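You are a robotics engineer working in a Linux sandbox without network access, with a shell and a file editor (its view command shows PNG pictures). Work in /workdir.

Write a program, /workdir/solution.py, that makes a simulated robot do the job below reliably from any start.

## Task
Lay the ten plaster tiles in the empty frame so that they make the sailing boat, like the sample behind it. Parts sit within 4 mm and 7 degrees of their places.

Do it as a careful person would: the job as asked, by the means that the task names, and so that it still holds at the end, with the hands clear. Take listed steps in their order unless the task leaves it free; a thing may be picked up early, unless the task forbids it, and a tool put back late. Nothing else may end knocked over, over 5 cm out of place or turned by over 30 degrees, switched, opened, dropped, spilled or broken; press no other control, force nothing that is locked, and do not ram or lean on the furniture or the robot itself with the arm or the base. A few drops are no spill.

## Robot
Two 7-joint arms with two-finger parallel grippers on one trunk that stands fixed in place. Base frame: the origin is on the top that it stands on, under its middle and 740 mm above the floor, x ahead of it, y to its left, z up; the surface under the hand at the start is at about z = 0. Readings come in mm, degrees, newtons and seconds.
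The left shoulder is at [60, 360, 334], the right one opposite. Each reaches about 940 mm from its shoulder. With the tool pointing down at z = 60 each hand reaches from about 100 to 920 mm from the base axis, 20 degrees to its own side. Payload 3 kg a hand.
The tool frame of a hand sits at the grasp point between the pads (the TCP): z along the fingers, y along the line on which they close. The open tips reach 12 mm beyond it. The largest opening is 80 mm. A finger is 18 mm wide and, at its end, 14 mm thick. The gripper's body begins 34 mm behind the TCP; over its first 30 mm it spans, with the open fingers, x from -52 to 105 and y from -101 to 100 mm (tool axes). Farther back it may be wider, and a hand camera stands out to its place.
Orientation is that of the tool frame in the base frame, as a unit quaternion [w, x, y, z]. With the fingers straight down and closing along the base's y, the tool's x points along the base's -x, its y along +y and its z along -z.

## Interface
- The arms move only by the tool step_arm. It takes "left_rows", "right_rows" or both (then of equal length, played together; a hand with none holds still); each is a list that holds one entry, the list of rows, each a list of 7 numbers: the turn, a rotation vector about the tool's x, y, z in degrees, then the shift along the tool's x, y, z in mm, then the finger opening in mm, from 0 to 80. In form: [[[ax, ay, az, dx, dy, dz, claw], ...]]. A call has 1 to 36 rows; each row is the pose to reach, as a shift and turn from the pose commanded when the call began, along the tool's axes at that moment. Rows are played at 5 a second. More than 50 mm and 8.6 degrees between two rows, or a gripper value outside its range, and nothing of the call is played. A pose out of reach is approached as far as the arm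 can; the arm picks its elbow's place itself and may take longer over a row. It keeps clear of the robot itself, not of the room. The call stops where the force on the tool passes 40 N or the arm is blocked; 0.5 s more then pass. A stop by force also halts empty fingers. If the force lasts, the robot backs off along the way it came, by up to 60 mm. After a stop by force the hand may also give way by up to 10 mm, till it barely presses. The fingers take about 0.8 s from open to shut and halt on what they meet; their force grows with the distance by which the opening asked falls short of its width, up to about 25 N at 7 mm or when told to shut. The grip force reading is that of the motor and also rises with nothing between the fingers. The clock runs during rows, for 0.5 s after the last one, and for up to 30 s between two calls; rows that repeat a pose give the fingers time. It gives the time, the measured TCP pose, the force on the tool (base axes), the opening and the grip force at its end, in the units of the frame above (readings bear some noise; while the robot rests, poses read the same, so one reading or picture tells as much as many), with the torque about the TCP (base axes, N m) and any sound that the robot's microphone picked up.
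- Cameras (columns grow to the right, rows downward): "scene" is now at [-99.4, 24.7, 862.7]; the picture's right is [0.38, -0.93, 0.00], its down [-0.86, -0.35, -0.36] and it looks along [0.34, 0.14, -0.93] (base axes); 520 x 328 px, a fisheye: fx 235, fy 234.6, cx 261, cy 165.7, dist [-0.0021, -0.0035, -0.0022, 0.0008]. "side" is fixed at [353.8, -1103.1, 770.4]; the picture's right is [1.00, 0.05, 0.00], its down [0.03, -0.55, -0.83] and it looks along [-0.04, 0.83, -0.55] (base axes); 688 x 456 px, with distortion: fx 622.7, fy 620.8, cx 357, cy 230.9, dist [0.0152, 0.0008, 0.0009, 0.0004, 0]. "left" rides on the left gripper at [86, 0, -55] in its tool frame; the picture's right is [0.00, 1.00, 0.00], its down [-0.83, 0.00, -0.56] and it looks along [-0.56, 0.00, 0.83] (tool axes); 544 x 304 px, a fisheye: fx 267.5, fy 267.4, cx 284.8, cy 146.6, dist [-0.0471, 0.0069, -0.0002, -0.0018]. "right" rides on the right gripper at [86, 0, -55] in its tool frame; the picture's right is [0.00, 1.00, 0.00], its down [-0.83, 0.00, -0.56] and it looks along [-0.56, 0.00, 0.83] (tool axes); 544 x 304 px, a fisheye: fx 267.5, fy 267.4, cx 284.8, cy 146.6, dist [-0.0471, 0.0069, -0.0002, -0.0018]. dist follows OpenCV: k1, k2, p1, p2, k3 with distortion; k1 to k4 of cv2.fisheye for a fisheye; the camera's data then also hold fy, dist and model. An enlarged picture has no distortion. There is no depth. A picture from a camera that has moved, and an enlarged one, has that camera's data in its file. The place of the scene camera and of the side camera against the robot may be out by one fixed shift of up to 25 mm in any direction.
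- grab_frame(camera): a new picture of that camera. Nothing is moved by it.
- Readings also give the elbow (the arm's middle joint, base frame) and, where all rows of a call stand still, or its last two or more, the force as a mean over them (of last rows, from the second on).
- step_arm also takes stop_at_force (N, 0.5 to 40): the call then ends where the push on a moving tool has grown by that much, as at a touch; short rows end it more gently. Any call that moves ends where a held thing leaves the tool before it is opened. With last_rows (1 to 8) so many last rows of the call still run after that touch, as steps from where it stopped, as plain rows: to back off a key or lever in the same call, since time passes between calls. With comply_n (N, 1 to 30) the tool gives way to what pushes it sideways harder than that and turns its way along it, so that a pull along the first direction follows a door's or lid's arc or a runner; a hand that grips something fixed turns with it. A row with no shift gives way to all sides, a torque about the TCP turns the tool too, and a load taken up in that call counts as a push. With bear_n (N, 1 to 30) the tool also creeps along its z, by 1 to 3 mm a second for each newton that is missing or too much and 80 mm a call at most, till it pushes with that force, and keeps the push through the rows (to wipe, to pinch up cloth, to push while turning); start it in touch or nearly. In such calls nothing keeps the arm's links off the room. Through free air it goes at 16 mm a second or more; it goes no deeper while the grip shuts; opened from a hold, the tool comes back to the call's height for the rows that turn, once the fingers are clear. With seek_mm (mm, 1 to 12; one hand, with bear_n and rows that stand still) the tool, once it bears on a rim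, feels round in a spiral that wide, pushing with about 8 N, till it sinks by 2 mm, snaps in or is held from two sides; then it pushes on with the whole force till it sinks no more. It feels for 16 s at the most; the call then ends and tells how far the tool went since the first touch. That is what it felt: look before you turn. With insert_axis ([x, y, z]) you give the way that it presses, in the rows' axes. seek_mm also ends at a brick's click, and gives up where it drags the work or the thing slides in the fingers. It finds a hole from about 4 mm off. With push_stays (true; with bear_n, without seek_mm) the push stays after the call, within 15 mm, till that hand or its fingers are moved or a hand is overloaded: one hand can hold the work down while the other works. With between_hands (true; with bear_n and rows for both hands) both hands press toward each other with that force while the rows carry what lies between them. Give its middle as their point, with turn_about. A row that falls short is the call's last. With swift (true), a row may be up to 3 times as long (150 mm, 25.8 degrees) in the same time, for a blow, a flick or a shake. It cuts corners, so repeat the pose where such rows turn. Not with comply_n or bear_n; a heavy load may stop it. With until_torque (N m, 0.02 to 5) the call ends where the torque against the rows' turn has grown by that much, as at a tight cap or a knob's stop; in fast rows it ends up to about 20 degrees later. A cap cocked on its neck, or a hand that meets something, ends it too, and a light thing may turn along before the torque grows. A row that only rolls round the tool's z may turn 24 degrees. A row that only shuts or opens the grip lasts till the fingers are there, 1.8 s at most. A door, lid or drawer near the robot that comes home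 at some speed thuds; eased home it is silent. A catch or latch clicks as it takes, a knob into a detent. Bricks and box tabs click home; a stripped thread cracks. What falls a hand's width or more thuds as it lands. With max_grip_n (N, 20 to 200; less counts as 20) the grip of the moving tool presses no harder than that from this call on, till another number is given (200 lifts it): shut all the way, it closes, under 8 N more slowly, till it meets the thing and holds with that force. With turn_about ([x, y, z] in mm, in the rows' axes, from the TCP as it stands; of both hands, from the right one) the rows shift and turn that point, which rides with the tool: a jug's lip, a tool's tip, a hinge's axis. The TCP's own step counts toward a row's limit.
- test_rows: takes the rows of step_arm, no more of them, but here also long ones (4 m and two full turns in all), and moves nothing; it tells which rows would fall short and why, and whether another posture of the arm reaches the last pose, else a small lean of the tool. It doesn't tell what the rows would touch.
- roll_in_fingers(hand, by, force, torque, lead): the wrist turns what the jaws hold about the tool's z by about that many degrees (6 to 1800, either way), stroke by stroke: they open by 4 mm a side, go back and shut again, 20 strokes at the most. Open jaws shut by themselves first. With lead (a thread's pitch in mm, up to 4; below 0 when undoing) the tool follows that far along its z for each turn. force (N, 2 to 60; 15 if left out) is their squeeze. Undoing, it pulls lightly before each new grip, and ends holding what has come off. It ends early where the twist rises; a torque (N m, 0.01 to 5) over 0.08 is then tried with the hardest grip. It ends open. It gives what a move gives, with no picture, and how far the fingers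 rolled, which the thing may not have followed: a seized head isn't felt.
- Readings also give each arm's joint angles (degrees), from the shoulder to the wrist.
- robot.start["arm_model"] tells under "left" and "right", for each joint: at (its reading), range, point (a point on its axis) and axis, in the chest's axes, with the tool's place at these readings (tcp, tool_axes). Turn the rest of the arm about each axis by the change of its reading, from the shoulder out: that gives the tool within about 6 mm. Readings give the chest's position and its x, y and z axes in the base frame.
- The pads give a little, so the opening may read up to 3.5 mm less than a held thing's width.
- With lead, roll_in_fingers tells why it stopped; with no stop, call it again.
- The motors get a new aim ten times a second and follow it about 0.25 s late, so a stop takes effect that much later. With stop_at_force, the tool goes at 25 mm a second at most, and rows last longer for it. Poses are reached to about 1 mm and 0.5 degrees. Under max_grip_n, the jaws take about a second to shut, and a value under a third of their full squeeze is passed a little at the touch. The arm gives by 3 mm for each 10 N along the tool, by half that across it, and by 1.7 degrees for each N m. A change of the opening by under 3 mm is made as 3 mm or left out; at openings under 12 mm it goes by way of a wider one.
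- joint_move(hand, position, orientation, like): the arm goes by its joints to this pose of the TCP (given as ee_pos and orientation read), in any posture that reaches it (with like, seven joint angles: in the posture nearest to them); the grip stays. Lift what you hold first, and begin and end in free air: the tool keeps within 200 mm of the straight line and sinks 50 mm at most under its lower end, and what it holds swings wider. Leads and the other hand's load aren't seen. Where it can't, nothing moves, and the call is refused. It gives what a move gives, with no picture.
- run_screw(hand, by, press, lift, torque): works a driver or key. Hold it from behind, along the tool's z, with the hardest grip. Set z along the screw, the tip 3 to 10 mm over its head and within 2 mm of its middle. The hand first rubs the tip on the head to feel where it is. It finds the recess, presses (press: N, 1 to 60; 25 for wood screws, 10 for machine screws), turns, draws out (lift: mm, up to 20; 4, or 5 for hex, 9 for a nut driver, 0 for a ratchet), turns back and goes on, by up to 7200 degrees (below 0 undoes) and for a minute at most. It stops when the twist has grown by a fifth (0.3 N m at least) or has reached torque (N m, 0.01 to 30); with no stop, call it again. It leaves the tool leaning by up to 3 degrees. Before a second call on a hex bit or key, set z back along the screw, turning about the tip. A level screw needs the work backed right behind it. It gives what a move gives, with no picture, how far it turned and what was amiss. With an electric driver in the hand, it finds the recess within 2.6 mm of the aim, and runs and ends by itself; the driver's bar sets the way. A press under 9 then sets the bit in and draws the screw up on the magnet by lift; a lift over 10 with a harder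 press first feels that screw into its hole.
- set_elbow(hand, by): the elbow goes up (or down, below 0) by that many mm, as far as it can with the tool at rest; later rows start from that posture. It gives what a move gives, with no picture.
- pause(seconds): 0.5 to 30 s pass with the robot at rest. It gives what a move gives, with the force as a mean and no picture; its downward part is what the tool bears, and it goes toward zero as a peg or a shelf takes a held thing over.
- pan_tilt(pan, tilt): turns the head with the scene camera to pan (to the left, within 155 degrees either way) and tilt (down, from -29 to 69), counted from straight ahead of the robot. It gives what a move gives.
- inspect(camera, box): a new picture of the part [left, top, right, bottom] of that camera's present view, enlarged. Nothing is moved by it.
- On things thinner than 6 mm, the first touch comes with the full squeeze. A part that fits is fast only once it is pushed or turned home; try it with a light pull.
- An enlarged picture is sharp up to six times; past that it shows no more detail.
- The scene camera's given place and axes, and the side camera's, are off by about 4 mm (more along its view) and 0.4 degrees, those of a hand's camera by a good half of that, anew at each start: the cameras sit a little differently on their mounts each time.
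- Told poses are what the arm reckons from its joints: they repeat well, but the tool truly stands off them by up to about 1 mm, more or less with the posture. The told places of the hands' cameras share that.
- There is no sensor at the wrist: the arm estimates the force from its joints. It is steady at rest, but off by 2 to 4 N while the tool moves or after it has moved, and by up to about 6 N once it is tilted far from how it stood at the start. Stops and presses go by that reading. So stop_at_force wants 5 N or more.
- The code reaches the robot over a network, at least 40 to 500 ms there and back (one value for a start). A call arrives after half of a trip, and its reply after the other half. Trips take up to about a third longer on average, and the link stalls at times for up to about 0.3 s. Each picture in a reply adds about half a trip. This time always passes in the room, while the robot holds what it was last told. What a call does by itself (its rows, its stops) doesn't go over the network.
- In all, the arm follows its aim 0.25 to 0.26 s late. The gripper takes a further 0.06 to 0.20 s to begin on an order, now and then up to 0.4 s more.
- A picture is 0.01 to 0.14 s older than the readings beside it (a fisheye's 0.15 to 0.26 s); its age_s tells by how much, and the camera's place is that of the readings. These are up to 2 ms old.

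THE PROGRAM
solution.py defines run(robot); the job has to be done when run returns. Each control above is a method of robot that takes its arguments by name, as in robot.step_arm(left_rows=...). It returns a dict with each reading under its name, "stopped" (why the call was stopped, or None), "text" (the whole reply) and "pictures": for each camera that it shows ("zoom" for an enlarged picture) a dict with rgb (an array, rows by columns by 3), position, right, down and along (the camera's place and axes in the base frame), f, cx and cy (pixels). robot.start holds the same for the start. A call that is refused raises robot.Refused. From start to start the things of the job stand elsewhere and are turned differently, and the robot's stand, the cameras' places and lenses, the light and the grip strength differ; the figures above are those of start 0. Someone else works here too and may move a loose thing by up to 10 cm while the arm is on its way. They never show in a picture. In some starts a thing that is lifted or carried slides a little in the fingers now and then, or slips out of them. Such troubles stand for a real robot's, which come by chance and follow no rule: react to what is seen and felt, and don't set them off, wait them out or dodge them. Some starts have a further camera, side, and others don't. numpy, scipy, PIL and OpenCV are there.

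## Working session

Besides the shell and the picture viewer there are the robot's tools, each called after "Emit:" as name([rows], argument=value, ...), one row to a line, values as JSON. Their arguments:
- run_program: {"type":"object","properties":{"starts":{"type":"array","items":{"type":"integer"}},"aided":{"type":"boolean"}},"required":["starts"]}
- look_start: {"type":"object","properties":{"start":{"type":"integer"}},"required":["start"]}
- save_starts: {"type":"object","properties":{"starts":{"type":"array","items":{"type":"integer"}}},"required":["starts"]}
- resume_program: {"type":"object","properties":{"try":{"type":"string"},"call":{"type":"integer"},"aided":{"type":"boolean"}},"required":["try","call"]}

Start 0 reads:
time: 0.0
left_ee_pos: [554.1, 79.5, 284.0]
left_orientation: [-0.001, -0.001, 1.0, 0.0]
left_contact_force: [0.0, 0.0, 0.0]
left_wrist_torque: [0.0, 0.0, 0.0]
left_finger_gap: 80.0
left_grip_force: 0.1
left_joint angles: [24.7, 6.3, 5.0, 118.0, -0.7, 55.8, 30.1]
left_elbow: [163.1, 305.1, 638.9]
right_ee_pos: [561.5, -358.1, 254.8]
right_orientation: [0.0, 0.0, 1.0, 0.0]
right_contact_force: [0.0, 0.0, 0.0]
right_wrist_torque: [0.0, 0.0, 0.0]
right_finger_gap: 80.0
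right_grip_force: 0.1
right_joint angles: [0.2, -2.2, 0.0, 133.5, 0.0, 48.7, 0.2]
right_elbow: [130.2, -360.1, 653.0]
chest position: [-0.2, 0.2, 334.1]
chest axes: [[1.0, 0.0, 0.0], [0.0, 1.0, 0.0], [0.0, 0.0, 1.0]]
head pan, tilt: [22.2, 68.8]
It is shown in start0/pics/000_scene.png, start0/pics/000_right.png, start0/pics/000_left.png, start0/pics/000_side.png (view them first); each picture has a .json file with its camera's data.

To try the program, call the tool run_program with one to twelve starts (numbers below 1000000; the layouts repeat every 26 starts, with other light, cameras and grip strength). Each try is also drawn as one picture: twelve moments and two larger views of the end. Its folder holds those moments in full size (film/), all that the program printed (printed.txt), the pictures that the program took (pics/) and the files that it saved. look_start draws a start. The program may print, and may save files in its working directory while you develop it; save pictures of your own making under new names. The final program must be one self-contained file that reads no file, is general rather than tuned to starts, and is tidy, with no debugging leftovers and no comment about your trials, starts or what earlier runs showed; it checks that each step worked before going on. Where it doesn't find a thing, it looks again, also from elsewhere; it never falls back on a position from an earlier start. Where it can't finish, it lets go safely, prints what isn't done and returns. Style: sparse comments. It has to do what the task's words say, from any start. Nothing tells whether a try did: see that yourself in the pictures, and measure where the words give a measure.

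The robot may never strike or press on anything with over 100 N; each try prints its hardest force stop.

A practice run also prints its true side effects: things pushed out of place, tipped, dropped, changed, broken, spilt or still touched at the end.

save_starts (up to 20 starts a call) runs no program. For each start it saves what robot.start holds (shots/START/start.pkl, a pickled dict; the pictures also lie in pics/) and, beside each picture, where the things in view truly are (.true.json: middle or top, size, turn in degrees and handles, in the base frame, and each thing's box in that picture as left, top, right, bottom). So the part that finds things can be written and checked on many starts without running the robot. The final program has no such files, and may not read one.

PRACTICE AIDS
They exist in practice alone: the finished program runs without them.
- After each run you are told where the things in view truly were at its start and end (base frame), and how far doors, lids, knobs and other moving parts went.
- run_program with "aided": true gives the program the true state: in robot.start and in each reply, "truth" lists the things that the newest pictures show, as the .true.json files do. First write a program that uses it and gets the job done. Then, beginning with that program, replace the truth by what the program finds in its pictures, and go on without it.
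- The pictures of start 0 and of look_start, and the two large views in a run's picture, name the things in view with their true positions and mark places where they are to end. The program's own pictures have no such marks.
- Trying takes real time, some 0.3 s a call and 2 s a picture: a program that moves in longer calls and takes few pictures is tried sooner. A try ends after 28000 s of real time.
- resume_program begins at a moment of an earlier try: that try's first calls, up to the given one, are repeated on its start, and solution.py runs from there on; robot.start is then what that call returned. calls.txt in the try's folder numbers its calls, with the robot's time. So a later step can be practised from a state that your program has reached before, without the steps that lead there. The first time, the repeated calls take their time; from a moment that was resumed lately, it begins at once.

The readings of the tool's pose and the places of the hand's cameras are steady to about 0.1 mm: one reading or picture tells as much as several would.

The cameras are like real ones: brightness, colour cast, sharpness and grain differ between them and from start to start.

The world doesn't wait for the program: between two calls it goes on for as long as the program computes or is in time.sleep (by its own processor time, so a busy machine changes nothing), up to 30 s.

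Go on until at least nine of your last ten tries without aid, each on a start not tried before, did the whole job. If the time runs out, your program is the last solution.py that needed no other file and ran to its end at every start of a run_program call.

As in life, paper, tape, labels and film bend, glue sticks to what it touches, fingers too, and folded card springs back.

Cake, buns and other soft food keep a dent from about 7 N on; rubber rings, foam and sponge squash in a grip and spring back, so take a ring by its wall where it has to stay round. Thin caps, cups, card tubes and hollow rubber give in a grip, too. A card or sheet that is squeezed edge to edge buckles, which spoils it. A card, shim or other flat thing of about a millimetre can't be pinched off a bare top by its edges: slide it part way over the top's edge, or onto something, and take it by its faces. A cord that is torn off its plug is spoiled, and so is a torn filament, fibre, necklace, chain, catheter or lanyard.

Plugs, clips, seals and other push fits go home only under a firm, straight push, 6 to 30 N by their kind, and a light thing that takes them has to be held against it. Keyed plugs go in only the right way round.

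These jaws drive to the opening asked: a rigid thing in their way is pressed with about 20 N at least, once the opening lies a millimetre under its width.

```bash
cd /workdir; ls -laR . | head -50; cat start0/pics/*.json; nproc; free -g; python3 -c "import cv2, scipy, numpy; print(cv2.__version__, scipy.__version__, numpy.__version__)"; pip list 2>/dev/null
```

```text
.:
total 16
drwxr-xr-x  4 agent agent 4096 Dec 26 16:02 .
drwxr-xr-x 22 root  root  4096 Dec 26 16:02 ..
drwxr-xr-x  2 agent agent 4096 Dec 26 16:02 pics
drwxr-xr-x  3 agent agent 4096 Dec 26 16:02 start0

./pics:
total 8
drwxr-xr-x 2 agent agent 4096 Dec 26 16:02 .
drwxr-xr-x 4 agent agent 4096 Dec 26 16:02 ..

./start0:
total 12
drwxr-xr-x 3 agent agent 4096 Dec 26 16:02 .
drwxr-xr-x 4 agent agent 4096 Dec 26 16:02 ..
drwxr-xr-x 2 agent agent 4096 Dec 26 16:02 pics

./start0/pics:
total 1148
drwxr-xr-x 2 agent agent   4096 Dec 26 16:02 .
drwxr-xr-x 3 agent agent   4096 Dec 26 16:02 ..
-rw-r--r-- 1 agent agent    268 Jan  1  1970 000_left.json
-rw-r--r-- 1 agent agent 238955 Jan  1  1970 000_left.png
-rw-r--r-- 1 agent agent    270 Jan  1  1970 000_right.json
-rw-r--r-- 1 agent agent 205820 Jan  1  1970 000_right.png
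-rw-r--r-- 1 agent agent    271 Jan  1  1970 000_scene.json
-rw-r--r-- 1 agent agent 239909 Jan  1  1970 000_scene.png
-rw-r--r-- 1 agent agent    273 Jan  1  1970 000_side.json
-rw-r--r-- 1 agent agent 457212 Jan  1  1970 000_side.png
{"position": [468.9, 79.3, 339.2], "right": [-0.002, 1.0, 0.0004], "down": [0.8276, 0.0014, 0.5612], "along": [0.5612, 0.0015, -0.8277], "f": 267.5, "cx": 284.8, "cy": 146.6, "fy": 267.4, "dist": [-0.0471, 0.0069, -0.0002, -0.0018], "model": "fisheye", "age_s": 0.219}{"position": [475.9, -357.5, 309.3], "right": [-0.0008, 1.0, -0.0004], "down": [0.827, 0.0009, 0.5621], "along": [0.5621, 0.0002, -0.827], "f": 267.5, "cx": 284.8, "cy": 146.6, "fy": 267.4, "dist": [-0.0471, 0.0069, -0.0002, -0.0018], "model": "fisheye", "age_s": 0.159}{"position": [-99.4, 24.7, 862.7], "right": [0.3772, -0.9261, 0.0], "down": [-0.8632, -0.3516, -0.3624], "along": [0.3356, 0.1367, -0.932], "f": 235.0, "cx": 261.0, "cy": 165.7, "fy": 234.6, "dist": [-0.0021, -0.0035, -0.0022, 0.0008], "model": "fisheye", "age_s": 0.229}{"position": [353.8, -1103.1, 770.4], "right": [0.9986, 0.0533, 0.0], "down": [0.0294, -0.5508, -0.8341], "along": [-0.0444, 0.8329, -0.5516], "f": 622.7, "cx": 357.0, "cy": 230.9, "fy": 620.8, "dist": [0.0152, 0.0008, 0.0009, 0.0004, 0], "model": "radial", "age_s": 0.029}2
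               total        used        free      shared  buff/cache   available
Mem:               3           0           3           0           0           3
Swap:              0           0           0
4.12.0 1.16.1 2.3.5
```

View /workdir/start0/pics/000_scene.png

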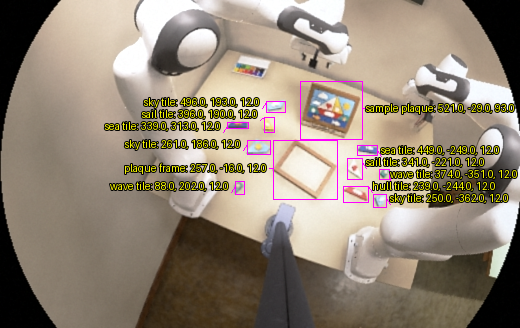

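View /workdir/start0/pics/000_right.png

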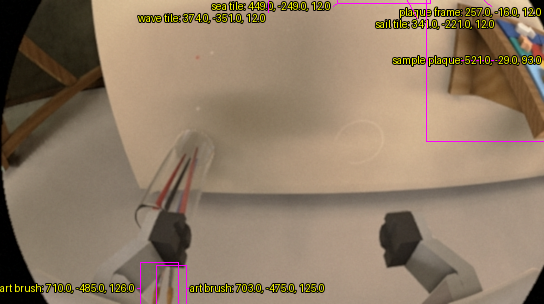

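View /workdir/start0/pics/000_left.png

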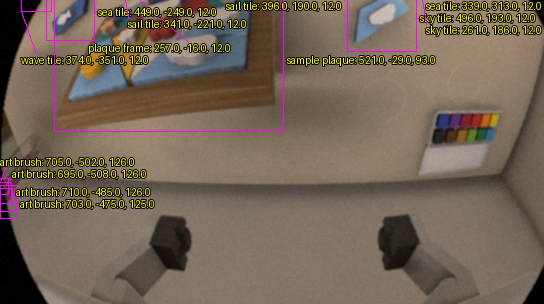

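View /workdir/start0/pics/000_side.png

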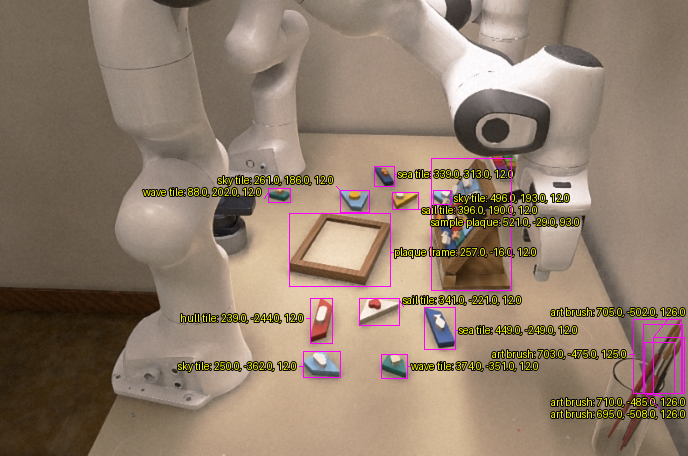

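Emit:
save_starts(starts=[0,1,2,3,4,5,6,7,8,9,10,11,12])

```text
shots/0: start.pkl, pics/000_scene.true.json, pics/000_right.true.json, pics/000_left.true.json, pics/000_side.true.json
shots/1: start.pkl, pics/000_scene.true.json, pics/000_right.true.json, pics/000_left.true.json, pics/000_side.true.json
shots/2: start.pkl, pics/000_scene.true.json, pics/000_right.true.json, pics/000_left.true.json, pics/000_side.true.json
shots/3: start.pkl, pics/000_scene.true.json, pics/000_right.true.json, pics/000_left.true.json, pics/000_side.true.json
shots/4: start.pkl, pics/000_scene.true.json, pics/000_right.true.json, pics/000_left.true.json, pics/000_side.true.json
shots/5: start.pkl, pics/000_scene.true.json, pics/000_right.true.json, pics/000_left.true.json, pics/000_side.true.json
shots/6: start.pkl, pics/000_scene.true.json, pics/000_right.true.json, pics/000_left.true.json, pics/000_side.true.json
shots/7: start.pkl, pics/000_scene.true.json, pics/000_right.true.json, pics/000_left.true.json, pics/000_side.true.json
shots/8: start.pkl, pics/000_scene.true.json, pics/000_right.true.json, pics/000_left.true.json, pics/000_side.true.json
shots/9: start.pkl, pics/000_scene.true.json, pics/000_right.true.json, pics/000_left.true.json, pics/000_side.true.json
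shots/10: start.pkl, pics/000_scene.true.json, pics/000_right.true.json, pics/000_left.true.json, pics/000_side.true.json
shots/11: start.pkl, pics/000_scene.true.json, pics/000_right.true.json, pics/000_left.true.json, pics/000_side.true.json
shots/12: start.pkl, pics/000_scene.true.json, pics/000_right.true.json, pics/000_left.true.json, pics/000_side.true.json
```

Emit:
look_start(start=1)

```text
time: 0.0
left_ee_pos: [552.1, 382.6, 259.3]
left_orientation: [0.0, 0.0, 1.0, 0.0]
left_contact_force: [0.0, 0.0, 0.0]
left_wrist_torque: [0.0, 0.0, 0.0]
left_finger_gap: 79.9
left_grip_force: 0.1
left_joint angles: [-2.3, -4.0, -0.4, 134.8, 0.0, 49.2, -2.6]
left_elbow: [120.0, 362.9, 655.2]
right_ee_pos: [545.5, -126.4, 280.5]
right_orientation: [0.0, 0.0, 1.0, 0.0]
right_contact_force: [0.0, 0.0, 0.0]
right_wrist_torque: [0.0, 0.0, 0.0]
right_finger_gap: 79.9
right_grip_force: 0.0
right_joint angles: [21.2, 1.8, 4.6, 124.4, -0.2, 53.9, 25.9]
right_elbow: [143.2, -321.2, 647.1]
chest position: [0.0, -0.0, 333.9]
chest axes: [[1.0, -0.0002, 0.0], [0.0002, 1.0, 0.0], [0.0, 0.0, 1.0]]
head pan, tilt: [30.0, 68.8]
pictures: runs/002_start1/pics/000_scene.png, runs/002_start1/pics/000_right.png, runs/002_start1/pics/000_left.png, runs/002_start1/pics/000_side.png
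```

```bash
cd /workdir; ls shots/0/pics; cat shots/0/pics/000_scene.true.json; echo; python3 -c "
import pickle
d=pickle.load(open('shots/0/start.pkl','rb'))
for k,v in d.items():
    if k=='pictures':
        for c,p in v.items(): print(c,{a:(b if a!='rgb' else b.shape) for a,b in p.items()})
    else: print(k,repr(v))
"
```

```text
000_left.json
000_left.png
000_left.true.json
000_right.json
000_right.png
000_right.true.json
000_scene.json
000_scene.png
000_scene.true.json
000_side.json
000_side.png
000_side.true.json
{"time_s": 0.0, "things": [{"name": "plaque frame", "centre": [257.0, -16.0, 12.0], "size": [202.0, 160.0, 24.0], "yaw": -104.0, "tilt": 0, "foot_top_z": [0.0, 24.0], "box": [273, 140, 337, 199]}, {"name": "sea tile", "centre": [339.0, 313.0, 12.0], "size": [85.0, 27.0, 24.0], "yaw": 108.0, "tilt": 0, "foot_top_z": [0.0, 24.0], "box": [227, 122, 248, 128]}, {"name": "sea tile", "centre": [449.0, -249.0, 12.0], "size": [95.0, 30.0, 24.0], "yaw": -77.0, "tilt": 0, "foot_top_z": [0.0, 24.0], "box": [357, 145, 377, 155]}, {"name": "wave tile", "centre": [374.0, -351.0, 12.0], "size": [45.0, 28.0, 24.0], "yaw": -26.0, "tilt": 0, "foot_top_z": [0.0, 24.0], "box": [379, 169, 389, 179]}, {"name": "wave tile", "centre": [88.0, 202.0, 12.0], "size": [44.0, 27.0, 24.0], "yaw": -25.0, "tilt": 0, "foot_top_z": [0.0, 24.0], "box": [235, 181, 244, 194]}, {"name": "hull tile", "centre": [239.0, -244.0, 12.0], "size": [108.0, 29.0, 24.0], "yaw": 85.0, "tilt": 0, "foot_top_z": [0.0, 24.0], "box": [343, 186, 368, 202]}, {"name": "sail tile", "centre": [341.0, -221.0, 12.0], "size": [60.0, 67.0, 24.0], "yaw": 167.0, "tilt": 0, "foot_top_z": [0.0, 24.0], "box": [347, 158, 362, 179]}, {"name": "sail tile", "centre": [396.0, 190.0, 12.0], "size": [47.0, 64.0, 24.0], "yaw": -76.0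, "tilt": 0, "foot_top_z": [0.0, 24.0], "box": [264, 117, 274, 132]}, {"name": "sky tile", "centre": [250.0, -362.0, 12.0], "size": [56.0, 40.0, 24.0], "yaw": -50.0, "tilt": 0, "foot_top_z": [0.0, 24.0], "box": [373, 194, 386, 207]}, {"name": "sky tile", "centre": [496.0, 193.0, 12.0], "size": [88.0, 35.0, 24.0], "yaw": -51.0, "tilt": 0, "foot_top_z": [0.0, 24.0], "box": [266, 101, 285, 112]}, {"name": "sky tile", "centre": [261.0, 186.0, 12.0], "size": [73.0, 68.0, 24.0], "yaw": -12.0, "tilt": 0, "foot_top_z": [0.0, 24.0], "box": [247, 140, 270, 154]}, {"name": "art brush", "centre": [703.0, -475.0, 125.0], "size": [225.0, 9.0, 10.0], "yaw": 5.0, "tilt": 95, "foot_top_z": [13.0, 236.0]}, {"name": "art brush", "centre": [710.0, -485.0, 126.0], "size": [225.0, 9.0, 10.0], "yaw": 8.0, "tilt": 90, "foot_top_z": [14.0, 239.0]}, {"name": "art brush", "centre": [695.0, -508.0, 126.0], "size": [225.0, 9.0, 10.0], "yaw": -72.0, "tilt": 84, "foot_top_z": [14.0, 239.0]}, {"name": "art brush", "centre": [705.0, -502.0, 126.0], "size": [225.0, 9.0, 10.0], "yaw": -41.0, "tilt": 87, "foot_top_z": [14.0, 239.0]}, {"name": "sample plaque", "centre": [521.0, -29.0, 93.0], "size": [202.0, 132.0, 185.0], "yaw": -86.0, "tilt": 0, "foot_top_z": [0.0, 185.0], "box": [300, 81, 362, 139]}]}
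stopped None
text 'time: 0.0\nleft_ee_pos: [554.1, 79.5, 284.0]\nleft_orientation: [-0.001, -0.001, 1.0, 0.0]\nleft_contact_force: [0.0, 0.0, 0.0]\nleft_wrist_torque: [0.0, 0.0, 0.0]\nleft_finger_gap: 80.0\nleft_grip_force: 0.1\nleft_joint angles: [24.7, 6.3, 5.0, 118.0, -0.7, 55.8, 30.1]\nleft_elbow: [163.1, 305.1, 638.9]\nright_ee_pos: [561.5, -358.1, 254.8]\nright_orientation: [0.0, 0.0, 1.0, 0.0]\nright_contact_force: [0.0, 0.0, 0.0]\nright_wrist_torque: [0.0, 0.0, 0.0]\nright_finger_gap: 80.0\nright_grip_force: 0.1\nright_joint angles: [0.2, -2.2, 0.0, 133.5, 0.0, 48.7, 0.2]\nright_elbow: [130.2, -360.1, 653.0]\nchest position: [-0.2, 0.2, 334.1]\nchest axes: [[1.0, 0.0, 0.0], [0.0, 1.0, 0.0], [0.0, 0.0, 1.0]]\nhead pan, tilt: [22.2, 68.8]'
time 0.0
left_ee_pos [554.1, 79.5, 284.0]
left_orientation [-0.001, -0.001, 1.0, 0.0]
left_contact_force [0.0, 0.0, 0.0]
left_wrist_torque [0.0, 0.0, 0.0]
left_finger_gap 80.0
left_grip_force 0.1
left_joint angles [24.7, 6.3, 5.0, 118.0, -0.7, 55.8, 30.1]
left_elbow [163.1, 305.1, 638.9]
right_ee_pos [561.5, -358.1, 254.8]
right_orientation [0.0, 0.0, 1.0, 0.0]
right_contact_force [0.0, 0.0, 0.0]
right_wrist_torque [0.0, 0.0, 0.0]
right_finger_gap 80.0
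right_grip_force 0.1
right_joint angles [0.2, -2.2, 0.0, 133.5, 0.0, 48.7, 0.2]
right_elbow [130.2, -360.1, 653.0]
chest position [-0.2, 0.2, 334.1]
chest axes [[1.0, 0.0, 0.0], [0.0, 1.0, 0.0], [0.0, 0.0, 1.0]]
head pan, tilt [22.2, 68.8]
scene {'position': array([-99.4,  24.7, 862.7]), 'right': array([ 0.3772, -0.9261,  0.    ]), 'down': array([-0.8632, -0.3516, -0.3624]), 'along': array([ 0.3356,  0.1367, -0.932 ]), 'f': 235.0, 'cx': 261.0, 'cy': 165.7, 'fy': 234.6, 'dist': array([-0.0021, -0.0035, -0.0022,  0.0008]), 'model': 'fisheye', 'age_s': 0.229, 'rgb': (328, 520, 3)}
right {'position': array([ 475.9, -357.5,  309.3]), 'right': array([-8.e-04,  1.e+00, -4.e-04]), 'down': array([0.827 , 0.0009, 0.5621]), 'along': array([ 5.621e-01,  2.000e-04, -8.270e-01]), 'f': 267.5, 'cx': 284.8, 'cy': 146.6, 'fy': 267.4, 'dist': array([-0.0471,  0.0069, -0.0002, -0.0018]), 'model': 'fisheye', 'age_s': 0.159, 'rgb': (304, 544, 3)}
left {'position': array([468.9,  79.3, 339.2]), 'right': array([-2.e-03,  1.e+00,  4.e-04]), 'down': array([0.8276, 0.0014, 0.5612]), 'along': array([ 0.5612,  0.0015, -0.8277]), 'f': 267.5, 'cx': 284.8, 'cy': 146.6, 'fy': 267.4, 'dist': array([-0.0471,  0.0069, -0.0002, -0.0018]), 'model': 'fisheye', 'age_s': 0.219, 'rgb': (304, 544, 3)}
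side {'position': array([  353.8, -1103.1,   770.4]), 'right': array([0.9986, 0.0533, 0.    ]), 'down': array([ 0.0294, -0.5508, -0.8341]), 'along': array([-0.0444,  0.8329, -0.5516]), 'f': 622.7, 'cx': 357.0, 'cy': 230.9, 'fy': 620.8, 'dist': array([0.0152, 0.0008, 0.0009, 0.0004, 0.    ]), 'model': 'radial', 'age_s': 0.029, 'rgb': (456, 688, 3)}
arm_model {'left': {'at': [24.7, 6.29, 5.0, 118.01, -0.67, 55.8, 30.12], 'range': [[-164.0, 164.0], [-99.0, 99.0], [-164.0, 164.0], [6.0, 174.0], [-164.0, 164.0], [-33.0, 179.0], [-209.0, 119.0]], 'point': [[60.0, 360.0, 0.0], [60.0, 360.0, 0.0], [91.5, 345.5, 314.1], [162.7, 304.9, 305.1], [478.0, 123.6, 157.0], [478.0, 123.6, 157.0], [554.1, 79.6, 49.9]], 'axis': [[0.0, 0.0, -1.0], [0.4179, 0.9085, 0.0], [-0.0995, 0.0458, -0.994], [0.495, 0.8688, -0.0096], [-0.7153, 0.4137, 0.5632], [0.5007, 0.8656, 0.0001], [0.0011, -0.0007, 1.0]], 'slides': [False, False, False, False, False, False, False], 'tcp': [554.0, 79.6, -50.1], 'tool_axes': [[-1.0, -0.0012, 0.0011], [-0.0012, 1.0, 0.0007], [-0.0011, 0.0007, -1.0]]}, 'right': {'at': [0.2, -2.21, 0.03, 133.48, -0.01, 48.74, 0.24], 'range': [[-164.0, 164.0], [-99.0, 99.0], [-164.0, 164.0], [6.0, 174.0], [-164.0, 164.0], [-33.0, 179.0], [-209.0, 119.0]], 'point': [[60.0, -360.0, 0.0], [60.0, -360.0, 0.0], [47.8, -360.0, 315.8], [130.2, -359.7, 319.0], [473.3, -358.3, 127.8], [473.3, -358.3, 127.8], [561.3, -358.0, 20.8]], 'axis': [[0.0, 0.0, 1.0], [-0.0035, 1.0, 0.0], [-0.0386, -0.0001, 0.9993], [-0.0041, 1.0, 0.0], [0.7517, 0.003, -0.6595], [-0.0042, 1.0, -0.0002], [0.0, -0.0002, -1.0]], 'slides': [False, False, False, False, False, False, False], 'tcp': [561.3, -358.0, -79.2], 'tool_axes': [[-1.0, 0.0001, 0.0], [0.0001, 1.0, -0.0002], [0.0, -0.0002, -1.0]]}}
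```

View /workdir/runs/002_start1/pics/000_scene.png

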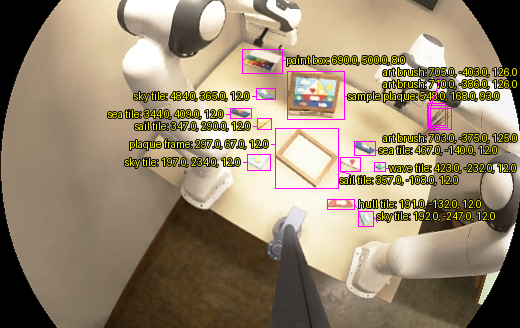

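View /workdir/runs/002_start1/pics/000_side.png

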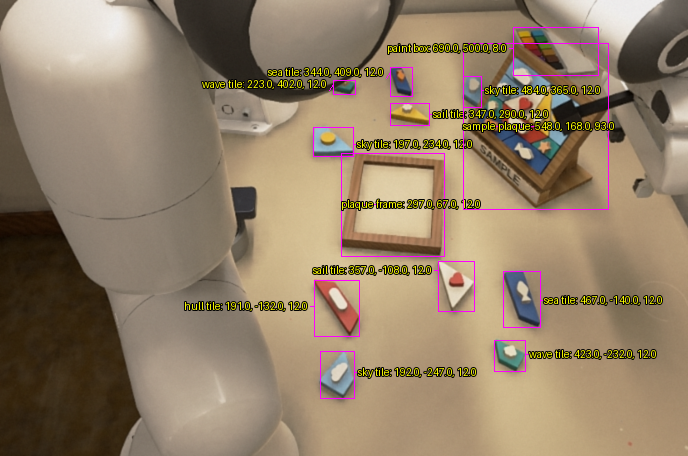

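Emit:
save_starts(starts=[13,14,15,16,17,18,19,20,21,22,23,24,25])

```text
shots/13: start.pkl, pics/000_scene.true.json, pics/000_right.true.json, pics/000_left.true.json, pics/000_side.true.json
shots/14: start.pkl, pics/000_scene.true.json, pics/000_right.true.json, pics/000_left.true.json, pics/000_side.true.json
shots/15: start.pkl, pics/000_scene.true.json, pics/000_right.true.json, pics/000_left.true.json, pics/000_side.true.json
shots/16: start.pkl, pics/000_scene.true.json, pics/000_right.true.json, pics/000_left.true.json, pics/000_side.true.json
shots/17: start.pkl, pics/000_scene.true.json, pics/000_right.true.json, pics/000_left.true.json, pics/000_side.true.json
shots/18: start.pkl, pics/000_scene.true.json, pics/000_right.true.json, pics/000_left.true.json, pics/000_side.true.json
shots/19: start.pkl, pics/000_scene.true.json, pics/000_right.true.json, pics/000_left.true.json, pics/000_side.true.json
shots/20: start.pkl, pics/000_scene.true.json, pics/000_right.true.json, pics/000_left.true.json, pics/000_side.true.json
shots/21: start.pkl, pics/000_scene.true.json, pics/000_right.true.json, pics/000_left.true.json, pics/000_side.true.json
shots/22: start.pkl, pics/000_scene.true.json, pics/000_right.true.json, pics/000_left.true.json, pics/000_side.true.json
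shots/23: start.pkl, pics/000_scene.true.json, pics/000_right.true.json, pics/000_left.true.json, pics/000_side.true.json
shots/24: start.pkl, pics/000_scene.true.json, pics/000_right.true.json, pics/000_left.true.json, pics/000_side.true.json
shots/25: start.pkl, pics/000_scene.true.json, pics/000_right.true.json, pics/000_left.true.json, pics/000_side.true.json
```

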